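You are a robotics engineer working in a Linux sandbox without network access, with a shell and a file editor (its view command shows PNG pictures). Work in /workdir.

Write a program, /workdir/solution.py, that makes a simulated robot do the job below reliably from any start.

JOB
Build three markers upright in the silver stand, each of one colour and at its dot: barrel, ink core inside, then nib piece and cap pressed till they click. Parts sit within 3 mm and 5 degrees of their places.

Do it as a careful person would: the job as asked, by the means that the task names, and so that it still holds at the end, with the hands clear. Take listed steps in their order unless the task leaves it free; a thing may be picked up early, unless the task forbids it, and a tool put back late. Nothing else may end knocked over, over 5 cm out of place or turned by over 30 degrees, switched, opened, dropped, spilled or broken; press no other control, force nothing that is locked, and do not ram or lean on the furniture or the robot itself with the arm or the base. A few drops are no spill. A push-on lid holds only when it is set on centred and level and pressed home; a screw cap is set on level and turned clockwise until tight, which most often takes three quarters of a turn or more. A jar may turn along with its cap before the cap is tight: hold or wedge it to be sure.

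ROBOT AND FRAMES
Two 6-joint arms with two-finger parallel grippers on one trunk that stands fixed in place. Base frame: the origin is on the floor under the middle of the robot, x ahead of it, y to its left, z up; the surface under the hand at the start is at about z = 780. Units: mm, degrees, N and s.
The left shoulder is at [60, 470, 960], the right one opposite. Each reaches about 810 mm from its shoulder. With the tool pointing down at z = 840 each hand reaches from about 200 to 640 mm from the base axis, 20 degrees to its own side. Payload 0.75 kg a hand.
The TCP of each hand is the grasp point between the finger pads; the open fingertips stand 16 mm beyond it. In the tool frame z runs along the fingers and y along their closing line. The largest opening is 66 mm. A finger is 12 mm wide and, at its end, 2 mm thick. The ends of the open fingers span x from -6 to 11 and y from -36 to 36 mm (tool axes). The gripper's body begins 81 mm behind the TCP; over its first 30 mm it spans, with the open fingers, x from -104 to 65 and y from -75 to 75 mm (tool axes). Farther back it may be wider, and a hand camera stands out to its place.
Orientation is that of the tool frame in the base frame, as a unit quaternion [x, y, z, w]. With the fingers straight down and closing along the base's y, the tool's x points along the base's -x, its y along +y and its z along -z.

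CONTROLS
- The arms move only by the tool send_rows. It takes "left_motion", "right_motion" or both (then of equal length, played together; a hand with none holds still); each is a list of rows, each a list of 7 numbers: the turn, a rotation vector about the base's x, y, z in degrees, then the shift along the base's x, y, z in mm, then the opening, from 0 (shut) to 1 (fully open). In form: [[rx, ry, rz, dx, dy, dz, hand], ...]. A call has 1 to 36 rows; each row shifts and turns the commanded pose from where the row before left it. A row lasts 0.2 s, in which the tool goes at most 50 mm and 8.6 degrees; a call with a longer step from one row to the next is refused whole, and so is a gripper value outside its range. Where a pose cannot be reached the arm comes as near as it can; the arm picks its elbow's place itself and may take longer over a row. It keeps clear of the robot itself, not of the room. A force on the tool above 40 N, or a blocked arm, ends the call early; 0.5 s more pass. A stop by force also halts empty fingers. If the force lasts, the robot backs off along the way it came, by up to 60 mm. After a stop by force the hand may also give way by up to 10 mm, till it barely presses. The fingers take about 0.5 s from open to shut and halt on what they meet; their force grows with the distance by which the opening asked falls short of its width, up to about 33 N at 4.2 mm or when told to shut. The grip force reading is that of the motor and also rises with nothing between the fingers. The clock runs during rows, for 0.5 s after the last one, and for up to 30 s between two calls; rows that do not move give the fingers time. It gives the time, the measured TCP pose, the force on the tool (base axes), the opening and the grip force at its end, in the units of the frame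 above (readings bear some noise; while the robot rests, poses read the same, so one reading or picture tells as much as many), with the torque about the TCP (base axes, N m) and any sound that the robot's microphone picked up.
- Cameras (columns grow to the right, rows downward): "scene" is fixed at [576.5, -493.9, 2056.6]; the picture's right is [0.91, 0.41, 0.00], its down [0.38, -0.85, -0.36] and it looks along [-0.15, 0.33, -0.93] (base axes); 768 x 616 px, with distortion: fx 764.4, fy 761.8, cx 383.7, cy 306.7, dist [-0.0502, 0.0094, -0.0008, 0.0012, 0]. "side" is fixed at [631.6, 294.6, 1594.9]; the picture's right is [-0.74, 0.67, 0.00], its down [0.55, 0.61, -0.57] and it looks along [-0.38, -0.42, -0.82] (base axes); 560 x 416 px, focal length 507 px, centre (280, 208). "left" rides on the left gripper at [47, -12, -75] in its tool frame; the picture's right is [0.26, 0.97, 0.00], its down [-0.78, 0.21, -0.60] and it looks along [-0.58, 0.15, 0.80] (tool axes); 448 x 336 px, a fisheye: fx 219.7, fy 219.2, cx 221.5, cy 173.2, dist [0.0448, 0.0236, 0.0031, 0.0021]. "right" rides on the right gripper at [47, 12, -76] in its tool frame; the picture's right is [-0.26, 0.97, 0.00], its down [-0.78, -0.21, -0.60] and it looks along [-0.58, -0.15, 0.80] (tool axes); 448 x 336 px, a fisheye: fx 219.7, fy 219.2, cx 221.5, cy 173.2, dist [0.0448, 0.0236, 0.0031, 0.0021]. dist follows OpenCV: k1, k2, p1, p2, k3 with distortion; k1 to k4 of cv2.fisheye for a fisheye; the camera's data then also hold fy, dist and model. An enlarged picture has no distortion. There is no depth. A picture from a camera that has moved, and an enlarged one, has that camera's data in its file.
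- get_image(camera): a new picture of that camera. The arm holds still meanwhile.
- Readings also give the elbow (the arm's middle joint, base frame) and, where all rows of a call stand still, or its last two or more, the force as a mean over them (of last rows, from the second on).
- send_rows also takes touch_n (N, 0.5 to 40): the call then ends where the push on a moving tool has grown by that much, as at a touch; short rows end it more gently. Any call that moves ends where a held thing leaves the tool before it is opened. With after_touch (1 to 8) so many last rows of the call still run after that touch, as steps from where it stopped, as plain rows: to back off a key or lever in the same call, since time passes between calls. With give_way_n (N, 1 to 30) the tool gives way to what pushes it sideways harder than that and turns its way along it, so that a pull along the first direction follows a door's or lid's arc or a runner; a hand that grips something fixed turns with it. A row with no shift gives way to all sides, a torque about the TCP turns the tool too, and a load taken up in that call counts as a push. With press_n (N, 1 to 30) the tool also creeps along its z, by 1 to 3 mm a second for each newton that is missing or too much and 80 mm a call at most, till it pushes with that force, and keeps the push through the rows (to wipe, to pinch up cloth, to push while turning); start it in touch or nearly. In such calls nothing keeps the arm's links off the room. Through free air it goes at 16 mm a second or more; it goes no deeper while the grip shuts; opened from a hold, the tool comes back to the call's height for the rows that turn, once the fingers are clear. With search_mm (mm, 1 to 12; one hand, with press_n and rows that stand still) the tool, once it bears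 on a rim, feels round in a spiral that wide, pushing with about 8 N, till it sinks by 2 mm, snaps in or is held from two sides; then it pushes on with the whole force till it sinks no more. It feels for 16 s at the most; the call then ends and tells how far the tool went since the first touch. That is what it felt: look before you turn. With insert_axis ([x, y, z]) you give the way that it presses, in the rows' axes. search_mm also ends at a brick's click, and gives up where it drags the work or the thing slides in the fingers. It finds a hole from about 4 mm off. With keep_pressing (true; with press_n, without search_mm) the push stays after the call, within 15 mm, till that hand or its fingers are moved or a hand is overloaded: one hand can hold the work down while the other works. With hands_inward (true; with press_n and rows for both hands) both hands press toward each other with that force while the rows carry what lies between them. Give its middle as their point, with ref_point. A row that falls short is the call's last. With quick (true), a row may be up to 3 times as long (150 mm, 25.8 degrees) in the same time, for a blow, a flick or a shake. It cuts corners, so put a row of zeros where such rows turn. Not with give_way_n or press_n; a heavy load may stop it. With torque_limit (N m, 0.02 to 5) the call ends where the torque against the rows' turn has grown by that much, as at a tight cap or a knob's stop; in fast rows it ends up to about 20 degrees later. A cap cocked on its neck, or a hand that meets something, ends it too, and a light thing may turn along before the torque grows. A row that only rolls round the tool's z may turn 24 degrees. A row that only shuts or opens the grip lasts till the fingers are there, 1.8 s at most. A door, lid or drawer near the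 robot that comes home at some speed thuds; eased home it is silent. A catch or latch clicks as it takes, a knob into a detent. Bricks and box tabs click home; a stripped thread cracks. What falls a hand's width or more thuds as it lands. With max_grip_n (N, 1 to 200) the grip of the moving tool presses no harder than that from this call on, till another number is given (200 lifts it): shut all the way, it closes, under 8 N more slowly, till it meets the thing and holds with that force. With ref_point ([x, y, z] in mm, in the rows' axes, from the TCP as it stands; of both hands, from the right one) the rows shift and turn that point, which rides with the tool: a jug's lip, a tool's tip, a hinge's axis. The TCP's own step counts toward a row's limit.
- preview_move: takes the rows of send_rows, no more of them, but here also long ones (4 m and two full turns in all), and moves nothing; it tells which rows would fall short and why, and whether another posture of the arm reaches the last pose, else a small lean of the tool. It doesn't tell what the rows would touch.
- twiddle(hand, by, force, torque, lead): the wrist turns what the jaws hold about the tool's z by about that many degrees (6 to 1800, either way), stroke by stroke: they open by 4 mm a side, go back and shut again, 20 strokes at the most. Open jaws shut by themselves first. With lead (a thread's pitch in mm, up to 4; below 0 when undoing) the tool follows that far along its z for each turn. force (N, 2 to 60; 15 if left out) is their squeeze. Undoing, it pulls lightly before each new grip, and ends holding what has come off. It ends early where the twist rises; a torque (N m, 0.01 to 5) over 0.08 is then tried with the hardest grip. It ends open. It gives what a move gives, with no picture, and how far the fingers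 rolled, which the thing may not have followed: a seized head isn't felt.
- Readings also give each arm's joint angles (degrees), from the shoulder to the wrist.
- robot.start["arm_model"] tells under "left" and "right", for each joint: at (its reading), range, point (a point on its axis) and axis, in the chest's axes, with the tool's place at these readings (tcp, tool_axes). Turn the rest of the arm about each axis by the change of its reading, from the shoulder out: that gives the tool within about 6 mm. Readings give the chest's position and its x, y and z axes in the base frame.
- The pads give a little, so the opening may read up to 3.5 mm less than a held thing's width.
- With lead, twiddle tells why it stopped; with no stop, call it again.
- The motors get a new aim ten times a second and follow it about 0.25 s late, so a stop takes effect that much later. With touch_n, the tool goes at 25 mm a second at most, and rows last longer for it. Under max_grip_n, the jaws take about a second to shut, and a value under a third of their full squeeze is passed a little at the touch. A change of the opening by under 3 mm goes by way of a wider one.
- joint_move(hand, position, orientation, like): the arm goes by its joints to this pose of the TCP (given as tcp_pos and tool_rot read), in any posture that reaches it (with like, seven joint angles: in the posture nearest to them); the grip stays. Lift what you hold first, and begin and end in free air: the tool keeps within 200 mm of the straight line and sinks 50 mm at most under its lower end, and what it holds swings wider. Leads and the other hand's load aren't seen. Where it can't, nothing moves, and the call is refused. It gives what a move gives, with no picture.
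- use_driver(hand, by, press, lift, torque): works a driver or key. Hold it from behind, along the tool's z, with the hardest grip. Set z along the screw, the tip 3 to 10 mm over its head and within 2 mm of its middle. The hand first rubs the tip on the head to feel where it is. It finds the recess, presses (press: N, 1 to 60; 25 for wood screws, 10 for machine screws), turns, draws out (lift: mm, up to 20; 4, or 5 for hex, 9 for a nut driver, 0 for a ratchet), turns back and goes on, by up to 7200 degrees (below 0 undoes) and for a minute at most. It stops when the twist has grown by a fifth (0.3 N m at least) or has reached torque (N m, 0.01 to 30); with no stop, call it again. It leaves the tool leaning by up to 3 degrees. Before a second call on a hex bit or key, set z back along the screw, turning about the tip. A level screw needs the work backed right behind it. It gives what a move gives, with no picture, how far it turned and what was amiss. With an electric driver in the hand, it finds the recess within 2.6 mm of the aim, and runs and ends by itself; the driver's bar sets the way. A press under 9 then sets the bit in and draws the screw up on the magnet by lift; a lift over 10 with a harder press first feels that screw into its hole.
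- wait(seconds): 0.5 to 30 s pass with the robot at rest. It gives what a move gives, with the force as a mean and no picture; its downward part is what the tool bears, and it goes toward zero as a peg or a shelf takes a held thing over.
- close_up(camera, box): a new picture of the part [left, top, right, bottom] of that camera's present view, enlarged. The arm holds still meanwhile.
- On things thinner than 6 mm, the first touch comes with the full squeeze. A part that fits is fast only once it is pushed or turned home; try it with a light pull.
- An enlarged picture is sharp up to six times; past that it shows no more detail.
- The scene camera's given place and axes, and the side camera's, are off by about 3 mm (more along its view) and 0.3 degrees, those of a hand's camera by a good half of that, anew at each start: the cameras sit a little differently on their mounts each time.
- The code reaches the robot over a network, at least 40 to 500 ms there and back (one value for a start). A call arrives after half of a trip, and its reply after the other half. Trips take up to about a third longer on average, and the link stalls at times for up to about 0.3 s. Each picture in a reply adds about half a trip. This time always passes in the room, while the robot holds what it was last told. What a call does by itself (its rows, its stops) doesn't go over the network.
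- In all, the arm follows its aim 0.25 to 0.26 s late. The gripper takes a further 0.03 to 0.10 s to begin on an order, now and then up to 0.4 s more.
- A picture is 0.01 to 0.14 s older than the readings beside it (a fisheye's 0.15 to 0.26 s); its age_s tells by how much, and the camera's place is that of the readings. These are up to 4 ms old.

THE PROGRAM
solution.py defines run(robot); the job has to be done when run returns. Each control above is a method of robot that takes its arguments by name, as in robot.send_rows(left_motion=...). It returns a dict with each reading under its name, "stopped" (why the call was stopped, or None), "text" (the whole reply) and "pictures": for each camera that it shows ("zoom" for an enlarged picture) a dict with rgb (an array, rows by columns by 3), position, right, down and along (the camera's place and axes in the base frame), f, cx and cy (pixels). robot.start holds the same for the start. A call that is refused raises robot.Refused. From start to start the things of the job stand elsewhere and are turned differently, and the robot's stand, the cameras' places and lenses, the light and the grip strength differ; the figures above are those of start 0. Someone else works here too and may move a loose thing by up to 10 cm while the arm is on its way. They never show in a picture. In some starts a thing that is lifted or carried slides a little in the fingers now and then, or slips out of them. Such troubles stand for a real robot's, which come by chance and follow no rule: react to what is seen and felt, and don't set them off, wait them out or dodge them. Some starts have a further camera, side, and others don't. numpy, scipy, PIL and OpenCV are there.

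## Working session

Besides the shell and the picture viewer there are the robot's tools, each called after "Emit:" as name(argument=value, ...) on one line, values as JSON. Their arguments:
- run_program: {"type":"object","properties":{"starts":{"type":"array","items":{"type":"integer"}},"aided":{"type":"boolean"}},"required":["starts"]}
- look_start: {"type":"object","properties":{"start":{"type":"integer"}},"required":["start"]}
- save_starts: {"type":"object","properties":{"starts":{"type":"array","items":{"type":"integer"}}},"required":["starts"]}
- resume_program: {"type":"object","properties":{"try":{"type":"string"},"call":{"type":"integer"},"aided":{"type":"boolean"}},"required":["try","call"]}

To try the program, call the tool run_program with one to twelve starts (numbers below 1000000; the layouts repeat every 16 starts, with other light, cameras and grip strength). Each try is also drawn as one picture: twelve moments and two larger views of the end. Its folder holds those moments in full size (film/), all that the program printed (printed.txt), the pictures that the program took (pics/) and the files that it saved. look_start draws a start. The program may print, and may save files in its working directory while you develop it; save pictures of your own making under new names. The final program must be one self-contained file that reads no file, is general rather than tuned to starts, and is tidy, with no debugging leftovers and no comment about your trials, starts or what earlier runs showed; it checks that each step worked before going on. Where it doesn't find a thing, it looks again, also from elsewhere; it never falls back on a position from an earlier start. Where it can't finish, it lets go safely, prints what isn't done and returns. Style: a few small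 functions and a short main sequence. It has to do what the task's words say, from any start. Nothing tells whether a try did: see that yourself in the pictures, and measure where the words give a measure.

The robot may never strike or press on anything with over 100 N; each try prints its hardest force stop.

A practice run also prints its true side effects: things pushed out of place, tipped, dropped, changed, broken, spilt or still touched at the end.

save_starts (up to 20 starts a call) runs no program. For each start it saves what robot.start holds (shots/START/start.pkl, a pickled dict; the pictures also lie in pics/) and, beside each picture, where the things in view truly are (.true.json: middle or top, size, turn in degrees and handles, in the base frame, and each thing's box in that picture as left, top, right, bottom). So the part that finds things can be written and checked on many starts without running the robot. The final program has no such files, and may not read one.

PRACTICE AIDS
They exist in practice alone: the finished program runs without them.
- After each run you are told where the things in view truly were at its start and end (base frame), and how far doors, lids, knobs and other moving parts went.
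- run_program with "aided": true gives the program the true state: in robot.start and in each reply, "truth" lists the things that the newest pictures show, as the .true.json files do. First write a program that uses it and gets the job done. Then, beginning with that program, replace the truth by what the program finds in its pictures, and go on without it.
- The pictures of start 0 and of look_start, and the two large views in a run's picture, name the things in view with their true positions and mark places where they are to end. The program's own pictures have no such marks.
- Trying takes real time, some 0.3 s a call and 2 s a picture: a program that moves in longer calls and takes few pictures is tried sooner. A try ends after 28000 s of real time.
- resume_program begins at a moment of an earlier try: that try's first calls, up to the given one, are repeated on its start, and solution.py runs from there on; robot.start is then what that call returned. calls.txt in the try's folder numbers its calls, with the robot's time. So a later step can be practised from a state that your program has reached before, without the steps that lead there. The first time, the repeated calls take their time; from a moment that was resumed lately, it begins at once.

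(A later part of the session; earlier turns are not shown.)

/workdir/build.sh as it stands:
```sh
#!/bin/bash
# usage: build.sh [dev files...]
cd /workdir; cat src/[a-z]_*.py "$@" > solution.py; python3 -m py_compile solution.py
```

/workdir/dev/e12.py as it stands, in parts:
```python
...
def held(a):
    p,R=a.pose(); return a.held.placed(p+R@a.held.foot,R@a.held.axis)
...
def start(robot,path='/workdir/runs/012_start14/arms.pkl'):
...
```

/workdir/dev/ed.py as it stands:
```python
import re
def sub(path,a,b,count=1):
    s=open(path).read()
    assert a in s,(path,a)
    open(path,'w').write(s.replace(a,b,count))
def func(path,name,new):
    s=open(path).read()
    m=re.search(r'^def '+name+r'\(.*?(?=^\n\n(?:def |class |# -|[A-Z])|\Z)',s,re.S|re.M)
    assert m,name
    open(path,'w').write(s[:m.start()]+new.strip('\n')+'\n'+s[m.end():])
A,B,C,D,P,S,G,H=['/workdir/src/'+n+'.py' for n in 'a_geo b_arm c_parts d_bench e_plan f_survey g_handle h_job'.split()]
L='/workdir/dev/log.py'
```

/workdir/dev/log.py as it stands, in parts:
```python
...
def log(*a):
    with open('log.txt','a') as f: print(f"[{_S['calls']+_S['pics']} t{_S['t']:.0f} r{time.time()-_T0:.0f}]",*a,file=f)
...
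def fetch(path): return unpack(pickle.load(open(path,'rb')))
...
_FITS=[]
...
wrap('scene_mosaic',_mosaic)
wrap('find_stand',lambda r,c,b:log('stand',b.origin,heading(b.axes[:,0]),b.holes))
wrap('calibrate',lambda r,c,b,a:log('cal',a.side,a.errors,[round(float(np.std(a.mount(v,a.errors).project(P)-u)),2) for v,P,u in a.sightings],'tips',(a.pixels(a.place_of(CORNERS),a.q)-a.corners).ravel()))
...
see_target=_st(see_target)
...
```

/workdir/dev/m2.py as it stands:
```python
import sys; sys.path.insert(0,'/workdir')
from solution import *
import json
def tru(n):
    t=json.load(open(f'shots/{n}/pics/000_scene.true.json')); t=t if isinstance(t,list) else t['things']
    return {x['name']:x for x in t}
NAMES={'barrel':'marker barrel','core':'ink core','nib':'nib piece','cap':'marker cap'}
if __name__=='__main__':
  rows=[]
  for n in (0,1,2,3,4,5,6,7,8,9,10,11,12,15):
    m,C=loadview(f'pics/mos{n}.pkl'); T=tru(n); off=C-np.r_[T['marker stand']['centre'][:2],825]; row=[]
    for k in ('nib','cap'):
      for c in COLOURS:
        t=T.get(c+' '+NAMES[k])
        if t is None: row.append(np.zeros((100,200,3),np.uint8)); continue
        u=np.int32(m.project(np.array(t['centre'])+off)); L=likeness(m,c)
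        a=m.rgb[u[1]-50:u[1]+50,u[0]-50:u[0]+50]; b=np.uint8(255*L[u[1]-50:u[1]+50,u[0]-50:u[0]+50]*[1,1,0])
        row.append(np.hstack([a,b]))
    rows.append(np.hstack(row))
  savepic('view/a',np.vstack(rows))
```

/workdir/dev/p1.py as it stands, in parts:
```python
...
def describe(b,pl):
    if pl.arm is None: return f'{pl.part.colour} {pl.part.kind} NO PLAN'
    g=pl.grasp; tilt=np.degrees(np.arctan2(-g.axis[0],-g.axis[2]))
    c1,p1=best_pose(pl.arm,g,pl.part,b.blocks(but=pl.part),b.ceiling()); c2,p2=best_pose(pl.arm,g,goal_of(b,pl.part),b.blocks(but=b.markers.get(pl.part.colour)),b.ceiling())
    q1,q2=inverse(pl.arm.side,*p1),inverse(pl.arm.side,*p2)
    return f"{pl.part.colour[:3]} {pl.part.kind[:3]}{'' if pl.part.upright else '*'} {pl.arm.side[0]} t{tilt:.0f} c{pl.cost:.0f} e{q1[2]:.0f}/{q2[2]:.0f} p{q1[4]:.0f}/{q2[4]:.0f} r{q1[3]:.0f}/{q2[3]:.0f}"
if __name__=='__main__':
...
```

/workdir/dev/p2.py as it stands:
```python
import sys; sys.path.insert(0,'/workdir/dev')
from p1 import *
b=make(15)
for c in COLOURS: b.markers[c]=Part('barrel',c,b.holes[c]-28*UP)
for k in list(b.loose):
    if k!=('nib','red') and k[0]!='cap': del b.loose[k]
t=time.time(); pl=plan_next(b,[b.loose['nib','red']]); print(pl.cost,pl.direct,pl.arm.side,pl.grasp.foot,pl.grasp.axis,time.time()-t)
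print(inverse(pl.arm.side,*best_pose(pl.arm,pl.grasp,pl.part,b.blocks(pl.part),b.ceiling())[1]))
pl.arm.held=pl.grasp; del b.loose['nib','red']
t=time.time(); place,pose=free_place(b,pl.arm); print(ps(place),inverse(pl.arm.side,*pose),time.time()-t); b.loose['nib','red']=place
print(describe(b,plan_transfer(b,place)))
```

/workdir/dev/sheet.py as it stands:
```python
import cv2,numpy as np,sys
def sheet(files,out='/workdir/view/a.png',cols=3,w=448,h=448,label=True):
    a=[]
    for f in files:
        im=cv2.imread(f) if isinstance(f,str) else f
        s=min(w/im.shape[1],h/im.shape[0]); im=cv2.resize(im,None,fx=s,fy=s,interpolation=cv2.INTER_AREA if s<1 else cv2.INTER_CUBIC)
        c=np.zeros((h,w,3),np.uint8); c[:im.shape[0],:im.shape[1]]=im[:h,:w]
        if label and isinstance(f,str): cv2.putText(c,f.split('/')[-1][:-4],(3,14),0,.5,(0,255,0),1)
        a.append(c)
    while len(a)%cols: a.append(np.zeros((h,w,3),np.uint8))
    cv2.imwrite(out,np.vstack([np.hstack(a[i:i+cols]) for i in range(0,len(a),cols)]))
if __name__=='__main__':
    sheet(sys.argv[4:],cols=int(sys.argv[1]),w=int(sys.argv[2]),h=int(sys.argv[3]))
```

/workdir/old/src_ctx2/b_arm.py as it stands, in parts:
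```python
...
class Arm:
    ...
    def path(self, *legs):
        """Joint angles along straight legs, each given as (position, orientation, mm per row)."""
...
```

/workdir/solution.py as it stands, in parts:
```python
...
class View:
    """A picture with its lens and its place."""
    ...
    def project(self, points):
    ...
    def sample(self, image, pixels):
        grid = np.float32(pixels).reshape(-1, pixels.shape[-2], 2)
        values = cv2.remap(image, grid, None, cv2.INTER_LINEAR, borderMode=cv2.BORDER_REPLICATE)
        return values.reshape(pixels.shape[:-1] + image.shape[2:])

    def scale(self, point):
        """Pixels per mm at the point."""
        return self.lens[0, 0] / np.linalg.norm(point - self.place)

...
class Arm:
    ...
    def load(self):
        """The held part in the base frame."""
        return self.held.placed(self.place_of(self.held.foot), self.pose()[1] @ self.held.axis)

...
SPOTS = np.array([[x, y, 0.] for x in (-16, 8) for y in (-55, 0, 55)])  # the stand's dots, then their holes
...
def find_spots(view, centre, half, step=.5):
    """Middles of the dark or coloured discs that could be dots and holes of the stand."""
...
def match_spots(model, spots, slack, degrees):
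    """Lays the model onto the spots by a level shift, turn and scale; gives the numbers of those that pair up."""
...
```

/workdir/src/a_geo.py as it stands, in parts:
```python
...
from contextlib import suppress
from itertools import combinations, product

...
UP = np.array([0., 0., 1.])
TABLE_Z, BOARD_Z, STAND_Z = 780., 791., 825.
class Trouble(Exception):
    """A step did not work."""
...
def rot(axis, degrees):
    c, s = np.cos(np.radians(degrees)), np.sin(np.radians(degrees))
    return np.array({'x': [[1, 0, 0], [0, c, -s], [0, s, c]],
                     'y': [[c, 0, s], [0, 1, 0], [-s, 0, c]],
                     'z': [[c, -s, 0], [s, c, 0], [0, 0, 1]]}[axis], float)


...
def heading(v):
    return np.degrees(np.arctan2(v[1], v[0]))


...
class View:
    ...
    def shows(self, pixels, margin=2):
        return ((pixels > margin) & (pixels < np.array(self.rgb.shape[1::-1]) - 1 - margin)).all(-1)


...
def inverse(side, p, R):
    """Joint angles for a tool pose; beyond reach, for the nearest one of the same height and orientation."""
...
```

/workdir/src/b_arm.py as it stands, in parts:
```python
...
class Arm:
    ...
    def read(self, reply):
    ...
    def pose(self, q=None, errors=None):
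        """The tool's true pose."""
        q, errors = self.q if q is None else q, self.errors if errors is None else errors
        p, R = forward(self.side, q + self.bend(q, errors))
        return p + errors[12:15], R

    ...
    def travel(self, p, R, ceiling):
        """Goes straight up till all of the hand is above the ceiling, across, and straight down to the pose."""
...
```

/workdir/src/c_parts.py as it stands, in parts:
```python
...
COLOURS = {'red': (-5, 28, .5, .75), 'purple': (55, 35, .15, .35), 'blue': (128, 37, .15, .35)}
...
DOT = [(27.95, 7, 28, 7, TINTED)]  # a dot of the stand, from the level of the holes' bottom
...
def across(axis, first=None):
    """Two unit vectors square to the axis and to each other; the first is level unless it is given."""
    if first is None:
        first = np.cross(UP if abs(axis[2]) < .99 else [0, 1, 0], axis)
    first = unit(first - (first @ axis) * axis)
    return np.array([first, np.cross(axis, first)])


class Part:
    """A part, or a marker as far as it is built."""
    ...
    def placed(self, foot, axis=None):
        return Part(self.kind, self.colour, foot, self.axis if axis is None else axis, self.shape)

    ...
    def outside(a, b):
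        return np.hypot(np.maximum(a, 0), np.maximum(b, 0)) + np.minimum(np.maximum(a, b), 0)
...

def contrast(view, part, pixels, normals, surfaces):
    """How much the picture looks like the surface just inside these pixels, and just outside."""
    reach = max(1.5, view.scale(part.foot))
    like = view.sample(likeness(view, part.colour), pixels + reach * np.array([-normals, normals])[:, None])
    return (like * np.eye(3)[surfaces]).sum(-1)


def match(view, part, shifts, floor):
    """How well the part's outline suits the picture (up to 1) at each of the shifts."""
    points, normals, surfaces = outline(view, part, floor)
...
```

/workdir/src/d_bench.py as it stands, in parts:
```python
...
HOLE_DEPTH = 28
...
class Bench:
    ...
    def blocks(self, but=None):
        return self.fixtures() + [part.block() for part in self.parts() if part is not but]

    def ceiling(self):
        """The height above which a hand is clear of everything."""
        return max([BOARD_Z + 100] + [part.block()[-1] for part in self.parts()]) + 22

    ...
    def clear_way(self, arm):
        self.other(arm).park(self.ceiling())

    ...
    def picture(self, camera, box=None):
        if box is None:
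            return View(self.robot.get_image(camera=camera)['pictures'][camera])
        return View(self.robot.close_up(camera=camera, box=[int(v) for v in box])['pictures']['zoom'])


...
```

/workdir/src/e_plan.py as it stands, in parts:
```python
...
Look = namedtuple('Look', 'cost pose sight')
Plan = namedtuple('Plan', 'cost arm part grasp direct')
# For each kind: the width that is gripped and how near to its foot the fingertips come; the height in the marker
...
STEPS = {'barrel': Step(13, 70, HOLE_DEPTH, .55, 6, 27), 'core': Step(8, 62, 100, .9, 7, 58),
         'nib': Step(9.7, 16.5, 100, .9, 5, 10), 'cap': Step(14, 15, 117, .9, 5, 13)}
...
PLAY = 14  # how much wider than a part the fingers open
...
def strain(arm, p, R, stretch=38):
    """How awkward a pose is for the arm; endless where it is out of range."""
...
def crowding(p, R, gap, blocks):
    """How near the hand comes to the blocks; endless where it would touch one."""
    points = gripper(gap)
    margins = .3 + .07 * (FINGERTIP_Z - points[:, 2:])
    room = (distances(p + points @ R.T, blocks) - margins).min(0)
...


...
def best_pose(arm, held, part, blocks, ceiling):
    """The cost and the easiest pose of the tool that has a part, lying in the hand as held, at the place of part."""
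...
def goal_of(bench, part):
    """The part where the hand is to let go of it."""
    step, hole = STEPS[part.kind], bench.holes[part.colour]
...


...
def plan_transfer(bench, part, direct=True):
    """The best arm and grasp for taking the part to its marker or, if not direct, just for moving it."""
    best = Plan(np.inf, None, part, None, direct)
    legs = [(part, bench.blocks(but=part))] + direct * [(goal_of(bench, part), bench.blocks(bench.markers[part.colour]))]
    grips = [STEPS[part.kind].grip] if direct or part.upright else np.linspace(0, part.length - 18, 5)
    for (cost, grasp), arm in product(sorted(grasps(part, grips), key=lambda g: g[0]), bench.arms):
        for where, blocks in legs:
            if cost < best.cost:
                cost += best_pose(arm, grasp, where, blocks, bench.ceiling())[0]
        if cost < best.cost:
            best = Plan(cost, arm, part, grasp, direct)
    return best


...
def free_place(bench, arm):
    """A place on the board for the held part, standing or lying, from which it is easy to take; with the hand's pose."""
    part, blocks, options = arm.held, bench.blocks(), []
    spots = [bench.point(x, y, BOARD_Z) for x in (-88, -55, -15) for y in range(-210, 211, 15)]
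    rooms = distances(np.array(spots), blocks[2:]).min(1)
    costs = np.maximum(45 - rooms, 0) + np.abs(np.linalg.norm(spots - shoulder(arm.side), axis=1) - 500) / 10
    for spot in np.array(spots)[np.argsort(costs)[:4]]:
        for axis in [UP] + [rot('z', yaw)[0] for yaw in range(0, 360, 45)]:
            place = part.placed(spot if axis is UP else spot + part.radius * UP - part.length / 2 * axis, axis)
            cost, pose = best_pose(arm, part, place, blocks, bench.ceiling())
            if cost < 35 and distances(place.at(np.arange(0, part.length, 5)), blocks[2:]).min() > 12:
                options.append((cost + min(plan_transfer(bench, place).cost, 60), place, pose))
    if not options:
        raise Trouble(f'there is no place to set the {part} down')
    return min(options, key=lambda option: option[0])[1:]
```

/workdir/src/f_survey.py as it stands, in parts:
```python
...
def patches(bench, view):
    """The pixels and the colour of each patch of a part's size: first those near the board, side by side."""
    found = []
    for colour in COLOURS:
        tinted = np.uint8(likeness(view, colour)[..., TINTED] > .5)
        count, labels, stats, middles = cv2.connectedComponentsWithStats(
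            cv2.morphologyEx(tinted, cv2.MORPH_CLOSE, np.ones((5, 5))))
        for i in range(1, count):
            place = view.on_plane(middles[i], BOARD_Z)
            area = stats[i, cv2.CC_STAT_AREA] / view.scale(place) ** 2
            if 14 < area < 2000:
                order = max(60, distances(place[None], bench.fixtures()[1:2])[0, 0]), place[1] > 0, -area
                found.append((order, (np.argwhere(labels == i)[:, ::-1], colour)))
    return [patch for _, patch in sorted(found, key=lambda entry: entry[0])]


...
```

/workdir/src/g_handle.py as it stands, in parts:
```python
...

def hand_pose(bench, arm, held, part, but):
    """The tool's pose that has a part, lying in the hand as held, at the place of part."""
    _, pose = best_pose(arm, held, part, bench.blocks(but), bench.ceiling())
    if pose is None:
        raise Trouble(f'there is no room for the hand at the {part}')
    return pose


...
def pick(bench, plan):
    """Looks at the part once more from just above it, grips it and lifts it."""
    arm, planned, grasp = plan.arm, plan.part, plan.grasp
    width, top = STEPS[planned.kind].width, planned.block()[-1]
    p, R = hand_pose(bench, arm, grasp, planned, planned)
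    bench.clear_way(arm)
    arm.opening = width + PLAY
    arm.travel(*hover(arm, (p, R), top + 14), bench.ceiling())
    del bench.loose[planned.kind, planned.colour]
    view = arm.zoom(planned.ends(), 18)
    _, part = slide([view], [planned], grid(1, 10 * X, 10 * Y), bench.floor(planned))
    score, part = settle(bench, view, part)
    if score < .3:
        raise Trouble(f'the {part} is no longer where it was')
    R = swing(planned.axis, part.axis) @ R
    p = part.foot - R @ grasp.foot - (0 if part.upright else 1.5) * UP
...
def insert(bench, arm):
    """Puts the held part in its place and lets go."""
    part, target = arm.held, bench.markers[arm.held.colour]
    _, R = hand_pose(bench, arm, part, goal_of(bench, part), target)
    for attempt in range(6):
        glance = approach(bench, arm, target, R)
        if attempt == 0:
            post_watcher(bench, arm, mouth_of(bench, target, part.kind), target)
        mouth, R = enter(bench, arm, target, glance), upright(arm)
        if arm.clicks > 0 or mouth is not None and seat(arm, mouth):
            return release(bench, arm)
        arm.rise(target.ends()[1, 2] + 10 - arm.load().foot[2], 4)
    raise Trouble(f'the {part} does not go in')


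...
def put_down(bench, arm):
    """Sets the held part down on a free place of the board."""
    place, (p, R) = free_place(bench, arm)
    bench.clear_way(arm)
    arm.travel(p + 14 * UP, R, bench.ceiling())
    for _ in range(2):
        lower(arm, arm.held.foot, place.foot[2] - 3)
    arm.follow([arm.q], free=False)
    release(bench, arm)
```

```bash
cd /workdir; python3 - <<'E'
exec(open('dev/ed.py').read())
func(P,'best_pose','''
def best_hold(arm, held, part, blocks, ceiling):
    """The easiest pose and opening of the hand for having a part, lying in it as held, at the place of part."""
    in_hand = np.vstack([across(held.axis, np.array([0, 1., 0])), held.axis])
    in_room = np.vstack([across(part.axis), part.axis]).T
    turns = [in_room @ rot('z', degrees) @ in_hand for degrees in range(0, 360, 10 if part.upright else 180)]
    poses = [(part.foot - R @ held.foot, R) for R in turns]
    step, lift, best = STEPS[part.kind], max(ceiling - part.foot[2], 50) * UP, Hold(np.inf, None, None, None)
    costs = [(strain(arm, p, R) + strain(arm, p + step.depth * UP, R, 0)) / 2 for p, R in poses]
    for i in np.argsort(costs):
        p, R = poses[i]
        if costs[i] < best.cost and max(strain(arm, p + share * lift, R, 0) for share in (.3, .6, 1)) < np.inf:
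            for extra, opening in ((0, step.width + PLAY), (6, step.width + PLAY / 2)):
                if costs[i] + extra < best.cost:
                    hold = Hold(costs[i] + extra + crowding(p, R, opening, blocks), p, R, opening)
                    best = min(best, hold, key=lambda hold: hold.cost)
    return best
''')
sub(P,"Plan = namedtuple","Hold = namedtuple('Hold', 'cost p R opening')\nPlan = namedtuple")
sub(P,"best_pose(arm, grasp, where, blocks, bench.ceiling())[0]","best_hold(arm, grasp, where, blocks, bench.ceiling()).cost")
sub(P,"np.linspace(0, part.length - 18, 5)","np.linspace(-3, part.length - 16, 5)")
sub(P,'''            cost, pose = best_pose(arm, part, place, blocks, bench.ceiling())
            if cost < 35 and''','''            hold = best_hold(arm, part, place, blocks, bench.ceiling())
            if hold.cost < 35 and''')
sub(P,"options.append((cost + min(plan_transfer(bench, place).cost, 60), place, pose))","options.append((hold.cost + min(plan_transfer(bench, place).cost, 60), place, hold))")
sub(P,"from which it is easy to take; with the hand's pose.","from which it is easy to take, and the hold.")
func(G,'hand_pose','''
def hold_for(bench, arm, held, part, but):
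    """The hand's pose and opening for having a part, lying in it as held, at the place of part."""
    hold = best_hold(arm, held, part, bench.blocks(but), bench.ceiling())
    if hold.cost == np.inf:
        raise Trouble(f'there is no room for the hand at the {part}')
    return hold
''')
sub(G,'''    p, R = hand_pose(bench, arm, grasp, planned, planned)
    bench.clear_way(arm)
    arm.opening = width + PLAY
''','''    _, p, R, opening = hold_for(bench, arm, grasp, planned, planned)
    bench.clear_way(arm)
    arm.opening = opening
''')
sub(G,"    _, R = hand_pose(bench, arm, part, goal_of(bench, part), target)","    R = hold_for(bench, arm, part, goal_of(bench, part), target).R")
sub(G,'''    place, (p, R) = free_place(bench, arm)
    bench.clear_way(arm)
    arm.travel(p + 14 * UP, R, bench.ceiling())''','''    place, hold = free_place(bench, arm)
    bench.clear_way(arm)
    arm.travel(hold.p + 14 * UP, hold.R, bench.ceiling())''')
for f in ('dev/p1.py','dev/p2.py'):
    s=open(f).read().replace('c1,p1=best_pose','c1,*p1,o1=best_hold').replace('c2,p2=best_pose','c2,*p2,o2=best_hold').replace('*best_pose(pl.arm,pl.grasp,pl.part,b.blocks(pl.part),b.ceiling())[1]','*best_hold(pl.arm,pl.grasp,pl.part,b.blocks(pl.part),b.ceiling())[1:3]').replace('inverse(pl.arm.side,*pose)','inverse(pl.arm.side,*pose[1:3])').replace('c{pl.cost:.0f} ','c{pl.cost:.0f} o{o1:.0f} '); open(f,'w').write(s)
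E
./build.sh dev/log.py; python3 dev/p2.py; python3 dev/p1.py | grep '[a-z]\*\|c[0-9]'
```

```text
18.08217907671057 False left [ 6.81  0.   13.44] [-0.99  0.   -0.13] 1.3377552032470703
[ 41.92  29.07 102.25  -2.9   38.36  12.03]
red nib foot [463.08 108.08 797.5 ] mid [450.   95.  797.5] axis [-0.71 -0.71  0.  ] [ 45.58  47.67  63.84  -8.05  68.76 -86.48] 3.235971212387085
red nib* l t60 c13 o24 e60/68 p76/46 r-30/69
0 [ 465. -150.] 5s red nib* l t75 c17 o24 e107/64 p25/44 r23/-95
3 [465.   0.] 4s red nib* l t75 c14 o24 e87/68 p73/79 r-13/-79 | pur cap* r t83 c14 o28 e103/76 p54/66 r5/-97
8 [515.  50.] 5s red cor r t60 c7 o22 e75/53 p66/18 r-68/34
11 [ 415. -150.] 3s blu cap* r t60 c11 o28 e131/70 p45/105 r45/48 | pur cap* r t75 c14 o28 e145/92 p22/86 r-31/-74
12 [515. -50.] 4s blu bar l t68 c9 o27 e66/54 p60/26 r79/-83 | blu cap* r t-82 c16 o28 e123/76 p32/77 r2/-90
```

Emit:
run_program(starts=[15], aided=true)

```text
start 15: the program ran to its end; ended at 95 s after 35 calls; force stops 0; side effects: none; picture: runs/035_start15/film.png
truly, at the start (base frame, mm): red marker barrel middle [505.0, 70.0, 841.0], turned -90.0 degrees; red ink core middle [505.0, -322.0, 830.0], turned -90.0 degrees; purple marker barrel middle [505.0, 122.0, 841.0], turned -90.0 degrees; purple ink core middle [505.0, -218.0, 830.0], turned -90.0 degrees; blue marker barrel middle [505.0, 18.0, 841.0], turned -90.0 degrees; blue ink core middle [505.0, -270.0, 830.0], turned -90.0 degrees; red nib piece middle [417.0, 161.0, 790.0], turned 58.0 degrees; red marker cap middle [381.0, -175.0, 808.0], turned -32.0 degrees; purple nib piece middle [434.0, 52.0, 809.0], turned 38.0 degrees; purple marker cap middle [328.0, -267.0, 798.0], turned -97.0 degrees;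 blue nib piece middle [393.0, 92.0, 809.0], turned 94.0 degrees; blue marker cap middle [391.0, -383.0, 798.0], turned -166.0 degrees; marker stand middle [465.0, -100.0, 808.0], turned -90.0 degrees; marker parts board middle [450.0, -100.0, 796.0], turned -90.0 degrees; light green marker middle [676.0, -196.0, 790.0], turned 157.0 degrees; dark green fine tip cap middle [659.0, 122.0, 787.0], turned 54.0 degrees
truly, at the end (base frame, mm): red marker barrel middle [505.0, 70.0, 841.0], turned -90.0 degrees; red ink core middle [505.0, -322.0, 830.0], turned -90.0 degrees; purple marker barrel middle [505.0, 122.0, 841.0], turned -90.0 degrees; purple ink core middle [505.0, -218.0, 830.0], turned -90.0 degrees; blue marker barrel middle [505.0, 18.0, 841.0], turned -90.0 degrees; blue ink core middle [505.0, -270.0, 830.0], turned -90.0 degrees; red nib piece middle [417.0, 161.0, 790.0], turned 58.0 degrees; red marker cap middle [381.0, -175.0, 808.0], turned -32.0 degrees; purple nib piece middle [434.0, 52.0, 809.0], turned 38.0 degrees; purple marker cap middle [328.0, -267.0, 798.0], turned -97.0 degrees; blue nib piece middle [393.0, 92.0, 809.0], turned 94.0 degrees; blue marker cap middle [391.0, -383.0, 798.0], turned -166.0 degrees; spray button middle [630.0, 475.0, 892.0], slid to -0.0 (shut 0.0, open 6.0); gift box lid middle [625.0, 640.0, 816.0], turned -84.0 degrees; gift box middle [625.0, 640.0, 800.0], turned -84.0 degrees; stamp cleaner spray middle [630.0, 475.0, 830.0], turned -90.0 degrees
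truly, parts that move: spray button slides from 0 (shut) to 6 (open) mm: -0 at the start, -0 to -0 on the way, -0 at the end
Giving up: the left hand does not see the stand.
Not done: the red marker lacks its barrel, core, nib, cap.
Not done: the purple marker lacks its barrel, core, nib, cap.
Not done: the blue marker lacks its barrel, core, nib, cap.
19 16 95 92
```

```bash
cd /workdir; ./lg 035; ls runs/035_start15/pics/*.png | xargs -n1 basename | tr '\n' ' '; python3 dev/sheet.py 4 448 336 $(ls runs/035_start15/pics/0[0-9][0-9]_left.png | tail -n +2 | head -11) runs/035_start15/pics/*zoom.png
```

```text
[6 t15 r17] stand [460.81 -99.89 825.] .06979925882293969 {'red': array([468.75, -44.88, 825.]), 'purple': array([468.81, -99.88, 825.]), 'blue': array([468.88, -154.88, 825.])}
[34 t88 r88] TROUBLE in calibrate : the left hand does not see the stand
[35 t95 r92] end
000_left.png 000_right.png 000_scene.png 000_side.png 007_scene.png 008_zoom.png 011_left.png 013_left.png 016_left.png 019_left.png 022_left.png 024_left.png 027_left.png 030_left.png 033_left.png 035_left.png 038_left.png 040_left.png 043_left.png 046_left.png 
```

View /workdir/view/a.png

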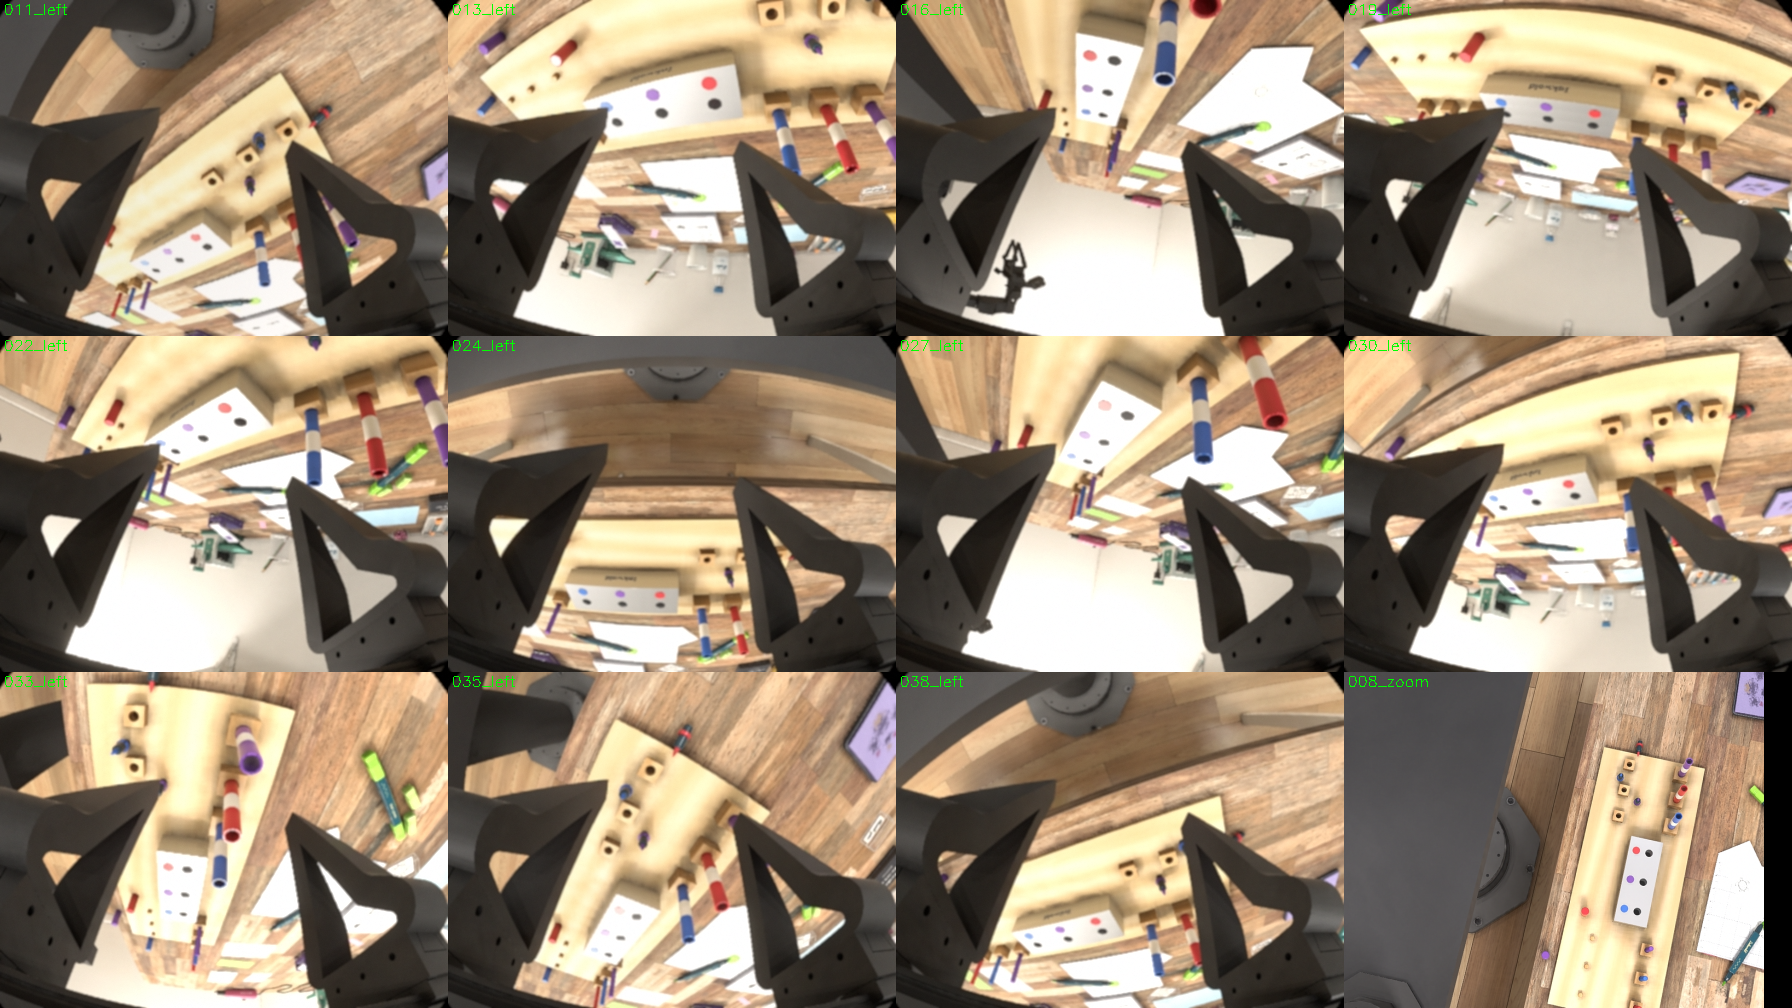

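```bash
cd /workdir; cat > dev/s1.py <<'E'
import glob,os,sys,json
os.chdir('/tmp')
exec(open('/workdir/solution.py').read())
def fileview(f):
    d=json.load(open(f[:-4]+'.json')); d['rgb']=cv2.imread(f)[...,::-1].copy(); return View(d)
if __name__=='__main__':
  M=np.array([460.81,-99.89,825])+SPOTS; ims=[]
  for f in sorted(glob.glob('/workdir/runs/035_start15/pics/0*_left.png'))[1:]:
    v=fileview(f); sp=find_spots(v,M.mean(0),130,.5); k,s=match_spots(M,sp,.2,23); print(f[-12:],len(sp),k,round(v.scale(M.mean(0)),2))
    ticks=np.arange(-110,110,.6); P=M.mean(0)+np.stack(np.meshgrid(ticks,ticks,0),-1)[:,:,0]
    im=v.sample(v.rgb,v.project(P))[...,::-1].copy()
    for q in sp: cv2.circle(im,tuple(np.int32((q-M.mean(0)+110)[:2]/.6)),3,(0,255,0),-1)
    ims.append(im)
  while len(ims)%5: ims.append(0*ims[0])
  cv2.imwrite('/workdir/view/a.png',np.vstack([np.hstack(ims[i:i+5]) for i in range(0,len(ims),5)]))
E
python3 dev/s1.py
```

```text
011_left.png 1 [] 0.67
013_left.png 4 [0 1 3 4] 1.03
016_left.png 2 [] 0.86
019_left.png 5 [0 1 2 4 5] 0.87
022_left.png 2 [] 0.89
024_left.png 6 [0 1 2 4 5] 0.7
027_left.png 0 [] 0.89
030_left.png 3 [0 1 4] 0.79
033_left.png 1 [] 0.7
035_left.png 0 [] 0.67
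038_left.png 5 [0 1 2 5] 0.68
040_left.png 1 [] 0.78
043_left.png 3 [0 1 4] 0.9
046_left.png 0 [] 0.77
```

View /workdir/view/a.png

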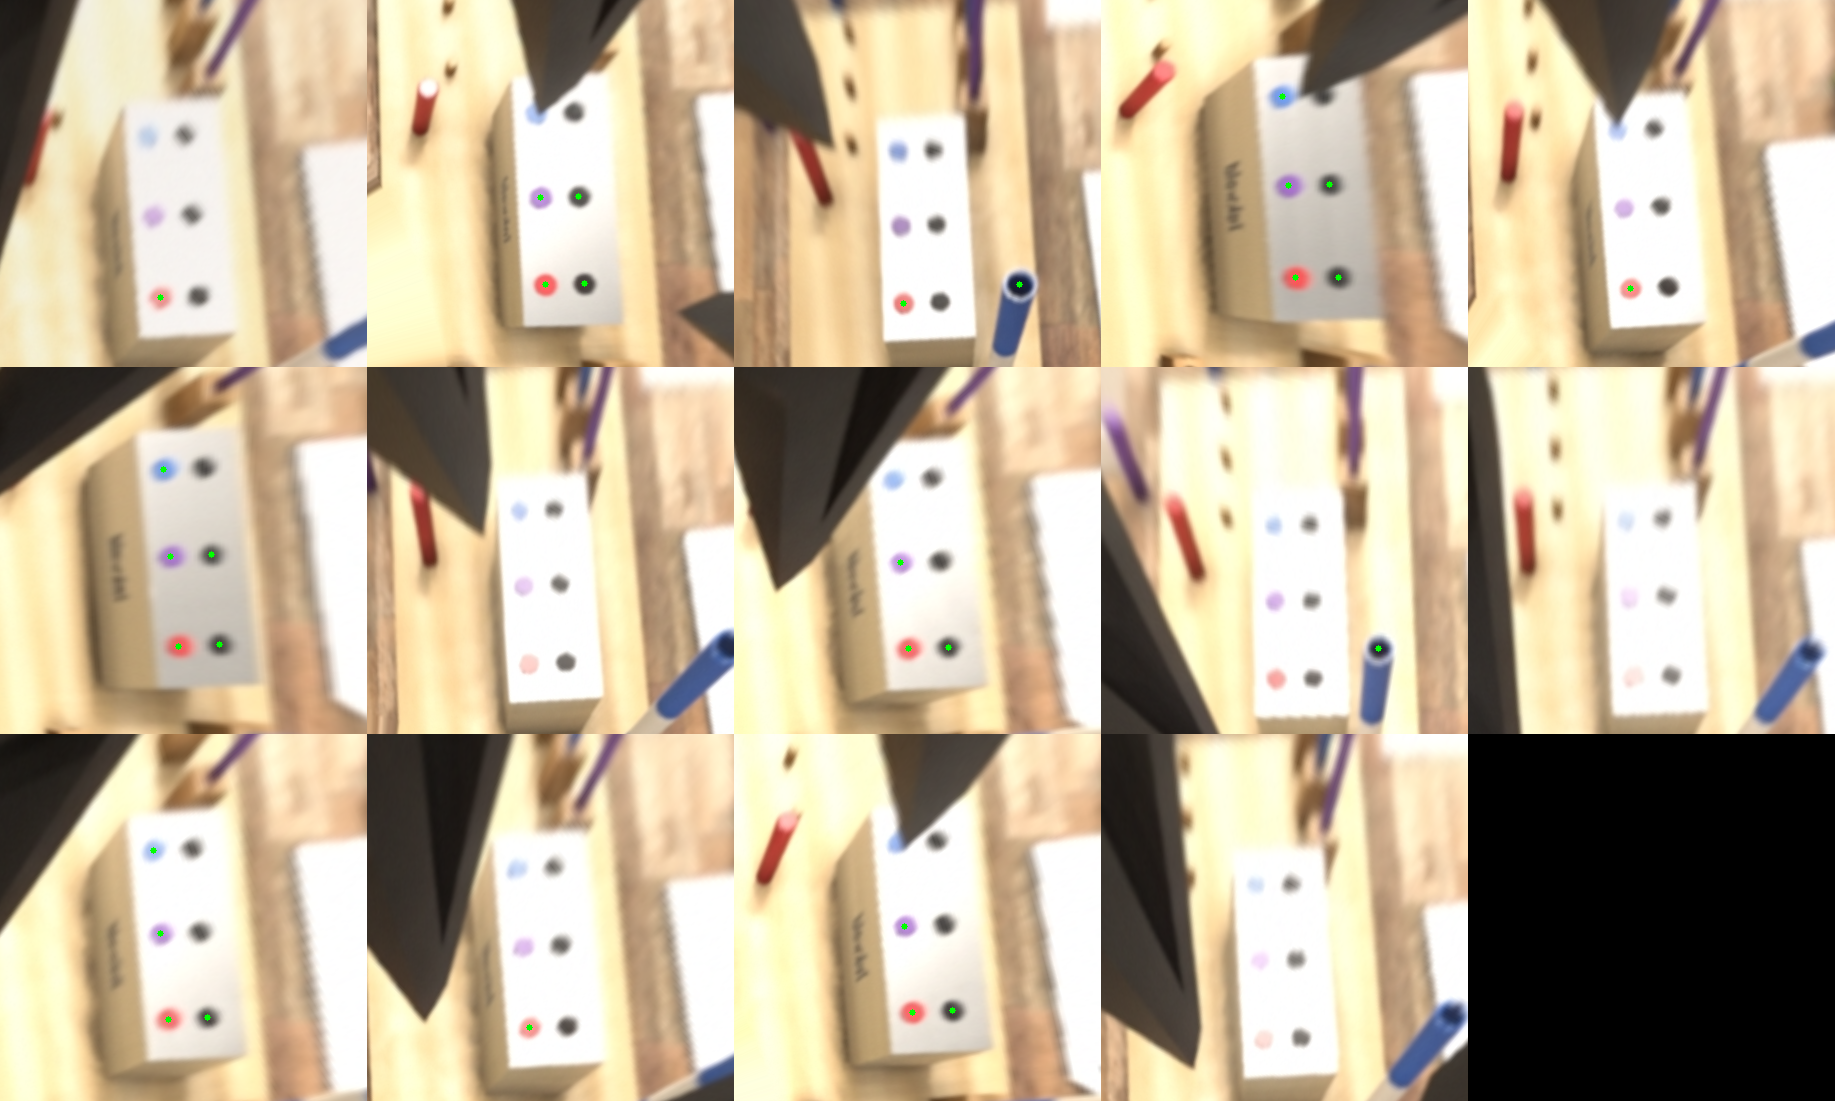

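```bash
cd /workdir; python3 - <<'E'
exec(open('dev/ed.py').read())
sub(A,"from itertools import combinations, product","from itertools import combinations, permutations, product")
func(C,'likeness','''
def chroma(rgb):
    """Colours as complex numbers, whose angle is the hue and whose size the saturation."""
    red, green, blue = np.moveaxis(np.log(rgb + 6.), -1, 0)
    return red - green + 1j * (blue - green)


def likeness(view, colour):
    """For each pixel, how much it looks like each kind of surface of a part of this colour."""
    if colour not in view.cache:
        rgb = cv2.GaussianBlur(np.float32(view.rgb), (0, 0), .8)
        hue, tolerance, faint, full = COLOURS[colour]
        tone = chroma(rgb)
        tinted = (np.clip((tolerance - np.abs(np.angle(tone, deg=True) - hue)) / 12, 0, 1)
                  * np.clip((np.abs(tone) - faint) / (full - faint), 0, 1))
        dark = np.clip((79 - rgb.max(2)) / 35, 0, 1) * (1 - tinted)
        view.cache[colour] = np.float32(np.dstack([tinted, dark, 1 - tinted - dark]))
    return view.cache[colour]


def inkiness(view, scale):
    """For each pixel, how much darker (0 to 1) it is than the ground around a dot that it may belong to."""
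    if 'ink' not in view.cache:
        grey = cv2.GaussianBlur(np.float32(view.rgb.min(2)), (0, 0), 1)
        around = cv2.morphologyEx(grey, cv2.MORPH_CLOSE, np.ones((int(19 * scale),) * 2))
        within = cv2.erode(grey, np.ones((int(4 * scale),) * 2))
        view.cache['ink'] = ((around - grey) / np.maximum(around - within, .08 * around + 1))[..., None]
    return view.cache['ink']
''')
func(C,'contrast','''
def contrast(view, part, pixels, normals, surfaces):
    """How much the picture looks like the surface just inside these pixels, and just outside."""
    scale = view.scale(part.foot)
    pixels = pixels + max(1.5, scale) * np.array([-normals, normals])[:, None]
    if part.kind == 'dot':
        return view.sample(inkiness(view, scale), pixels)[..., 0]
    return (view.sample(likeness(view, part.colour), pixels) * np.eye(3)[surfaces]).sum(-1)
''')
func(D,'find_spots','''
def find_spots(view, centre, half, step):
    """Middles of the dark or coloured discs that could be dots and holes of the stand."""
    ticks = np.arange(-half, half, step)
    points = centre + np.stack(np.meshgrid(ticks, ticks, 0), -1)[:, :, 0]
    pixels = view.project(points)
    grey = cv2.GaussianBlur(np.float32(view.sample(view.rgb, pixels).min(2) * view.shows(pixels)), (0, 0), 1)
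    around = cv2.morphologyEx(grey, cv2.MORPH_CLOSE, np.ones((int(19 / step),) * 2))
    within = cv2.erode(grey, np.ones((int(9 / step),) * 2))
    dark = (2 * grey < around + within) & (within < .92 * around)
    _, labels, stats, _ = cv2.connectedComponentsWithStats(dark.astype(np.uint8))
    spots = []
    for i, (_, _, width, height, area) in enumerate(stats):
        if 45 < area * step ** 2 < 240 and area > .68 * width * height and .7 < width / height < 1.43:
            spots.append(points[labels == i].mean(0))
    return np.reshape(spots, (-1, 3))
''')
func(D,'find_stand','''
def name_dots(view, spots):
    """How well the first three spots suit as the dots, and the number of each colour's dot."""
    tones = chroma(view.sample(view.rgb, view.project(np.array([spots[:3], (spots[:3] + spots[3:]) / 2]))))
    hues = np.exp(1j * np.radians([hue for hue, *_ in COLOURS.values()]))
    return max((((tones[0] - tones[1])[list(dots)] / hues).real.sum(), dots) for dots in permutations(range(3)))


def find_stand(bench):
    """Finds where the stand is and which hole belongs to which colour."""
    bench.scene = bench.picture('scene')
    size = np.array(bench.scene.rgb.shape[1::-1])
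    sources = [('scene', np.r_[size * .2, size * .8]), ('scene', None), ('side', None)]
    for camera, box in sources[:2 + ('side' in bench.robot.start['pictures'])]:
        view = bench.picture(camera, box)
        spots = find_spots(view, np.array([430, 0, STAND_Z]), 330, 1.)
        spots = spots[match_spots(SPOTS, spots, .08, 91)[1]]
        if len(spots) == len(SPOTS):
            spots = max(spots, spots[::-1], key=lambda order: name_dots(view, order))
            bench.axes = rot('z', heading((spots[2::3] - spots[::3]).sum(0)) - 90)
            bench.origin = spots.mean(0) - bench.axes @ SPOTS.mean(0)
            for colour, dot in zip(COLOURS, name_dots(view, spots)[1]):
                spot, bench.holes[colour] = bench.origin + SPOTS[[dot, dot + 3]] @ bench.axes.T
                bench.markers[colour] = Part('dot', colour, spot - HOLE_DEPTH * UP, UP, DOT)
            return
    raise Trouble('the stand is not to be seen')
''')
E
./build.sh dev/log.py; cat > dev/s2.py <<'E'
import sys; sys.path.insert(0,'/workdir/dev')
from s1 import *
for run,o in (('035_start15',[460.81,-99.89]),('034_start11',[419,-152]),('025_start3',[464.05,.32]),('010_start14',[465,0]),('010_start9',[365,0]),('010_start34',[415,-100])):
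  M=np.array([*o,825])+SPOTS; out=[]; t=time.time()
  for f in sorted(glob.glob(f'/workdir/runs/{run}/pics/0*_[lr][ei][fg]*.png'))[2:30]:
    v=fileview(f); sp=find_spots(v,M.mean(0),130,.5); k,s=match_spots(M,sp,.2,23)
    e=0
    if len(k)>4:
        Hm,_=cv2.findHomography(sp[s,:2]-o,M[k,:2]-o); e=np.abs(cv2.perspectiveTransform((sp[s,:2]-o)[None],Hm)[0]-(M[k,:2]-o)).max()
    out.append(f'{len(k)}/{len(sp)}'+(f'!{e:.1f}' if e>.5 else ''))
  print(run,*out,round(time.time()-t))
for f in sorted(glob.glob('/workdir/runs/03[24]*/f*_m1.pkl')):
    (s,p),vs,start,fr,pv,fl=fetch(f)[0][0]
    if p.kind=='dot':
        class W: drift=0
        r=see_target(vs[0],vs[1],p.placed(p.foot+[3,2,0]),W); print(round(s,2),round(_FITS[-1][0][0],2),r.foot-p.foot,W.drift)
E
python3 dev/s2.py
```

```text
035_start15 6/10 5/6 6/10 5/6 5/8 6/7 6/9 6/8 6/9 6/9 6/10 6/9 5/6 6/10 1
034_start11 6/6 6/9 6/9 6/6 6/7 6/6 5/6 6/8 6/7 5/8 5/6 6/7 6/8 6/7 6/7 6/7 1
025_start3 6/11 6/9 5/7 6/9 4/6 6/7 6/8 6/8 6/11 6/8 5/6 6/8 5/9 4/5 6/9 6/8 6/10 1
010_start14 6/9 6/9 6/8 6/8 6/9 6/7 5/5 6/13 5/7 4/9 6/8 6/9 5/8 5/5 6/7 6/9 6/10 6/9 4/7 6/9 6/9 5/11 6/8 6/9 6/7 6/6 1
010_start9 6/7 6/12 6/8 6/8 6/8 6/9 6/6 4/5 5/7 6/7 6/9 4/6 6/7 4/6 6/6 6/9 6/7 4/4 6/7 5/8 5/6 6/9 4/5 5/8 6/8 6/8 1
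010_start34 4/5 6/7 4/4 6/6 6/8 6/9 6/7 4/6 4/5 6/6 6/8 4/8 4/5 6/13 6/8 6/6 6/6 5/5 6/8 6/9 5/6 5/7 6/10 6/7 6/8 6/8 1Traceback (most recent call last):
  File "/workdir/dev/s2.py", line 16, in <module>
    r=see_target(vs[0],vs[1],p.placed(p.foot+[3,2,0]),W); print(round(s,2),round(_FITS[-1][0][0],2),r.foot-p.foot,W.drift)
                                                                                 ^^^^^
NameError: name '_FITS' is not defined
```

Emit:
save_starts(starts=[101,102,103,104,105,106,107,108,109,110,111,112,113,114,115,116,117,118,119,120])

```text
shots/101: start.pkl, pics/000_scene.true.json, pics/000_right.true.json, pics/000_left.true.json, pics/000_side.true.json
shots/102: start.pkl, pics/000_scene.true.json, pics/000_right.true.json, pics/000_left.true.json, pics/000_side.true.json
shots/103: start.pkl, pics/000_scene.true.json, pics/000_right.true.json, pics/000_left.true.json, pics/000_side.true.json
shots/104: start.pkl, pics/000_scene.true.json, pics/000_right.true.json, pics/000_left.true.json, pics/000_side.true.json
shots/105: start.pkl, pics/000_scene.true.json, pics/000_right.true.json, pics/000_left.true.json, pics/000_side.true.json
shots/106: start.pkl, pics/000_scene.true.json, pics/000_right.true.json, pics/000_left.true.json, pics/000_side.true.json
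shots/107: start.pkl, pics/000_scene.true.json, pics/000_right.true.json, pics/000_left.true.json, pics/000_side.true.json
shots/108: start.pkl, pics/000_scene.true.json, pics/000_right.true.json, pics/000_left.true.json, pics/000_side.true.json
shots/109: start.pkl, pics/000_scene.true.json, pics/000_right.true.json, pics/000_left.true.json, pics/000_side.true.json
shots/110: start.pkl, pics/000_scene.true.json, pics/000_right.true.json, pics/000_left.true.json, pics/000_side.true.json
shots/111: start.pkl, pics/000_scene.true.json, pics/000_right.true.json, pics/000_left.true.json, pics/000_side.true.json
shots/112: start.pkl, pics/000_scene.true.json, pics/000_right.true.json, pics/000_left.true.json, pics/000_side.true.json
shots/113: start.pkl, pics/000_scene.true.json, pics/000_right.true.json, pics/000_left.true.json, pics/000_side.true.json
shots/114: start.pkl, pics/000_scene.true.json, pics/000_right.true.json, pics/000_left.true.json, pics/000_side.true.json
shots/115: start.pkl, pics/000_scene.true.json, pics/000_right.true.json, pics/000_left.true.json, pics/000_side.true.json
shots/116: start.pkl, pics/000_scene.true.json, pics/000_right.true.json, pics/000_left.true.json, pics/000_side.true.json
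shots/117: start.pkl, pics/000_scene.true.json, pics/000_right.true.json, pics/000_left.true.json, pics/000_side.true.json
shots/118: start.pkl, pics/000_scene.true.json, pics/000_right.true.json, pics/000_left.true.json, pics/000_side.true.json
shots/119: start.pkl, pics/000_scene.true.json, pics/000_right.true.json, pics/000_left.true.json, pics/000_side.true.json
shots/120: start.pkl, pics/000_scene.true.json, pics/000_right.true.json, pics/000_left.true.json, pics/000_side.true.json
```

```bash
cd /workdir; sed -i 's/_FITS/sys.modules["s1"]._FITS/' dev/s2.py; python3 dev/s2.py | tail -n +7; python3 - <<'E'
import cv2,numpy as np,json
ims=[]
for n in range(101,121):
    for c in ('left','right'):
        im=cv2.resize(cv2.imread(f'/workdir/shots/{n}/pics/000_{c}.png'),(240,180),interpolation=cv2.INTER_AREA); cv2.putText(im,f'{n}{c[0]}',(2,12),0,.45,(0,255,0)); ims.append(im)
cv2.imwrite('/workdir/view/a.png',np.vstack([np.hstack(ims[i:i+8]) for i in range(0,40,8)]))
E
```

```text
0.98 0.87 [ 0.05 -0.05 -0.16] [ 0.3  -0.29 -0.13]
1.0 0.89 [-0.28 -0.19  0.9 ] [-0.26 -0.37  0.79]
0.66 0.89 [-0.25 -0.27  1.01] [-0.24 -0.4   0.78]
0.72 0.67 [-0.27 -0.23  0.97] [-0.28 -0.31  0.95]
0.71 0.67 [-0.28 -0.26  1.07] [-0.29 -0.33  0.98]
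```

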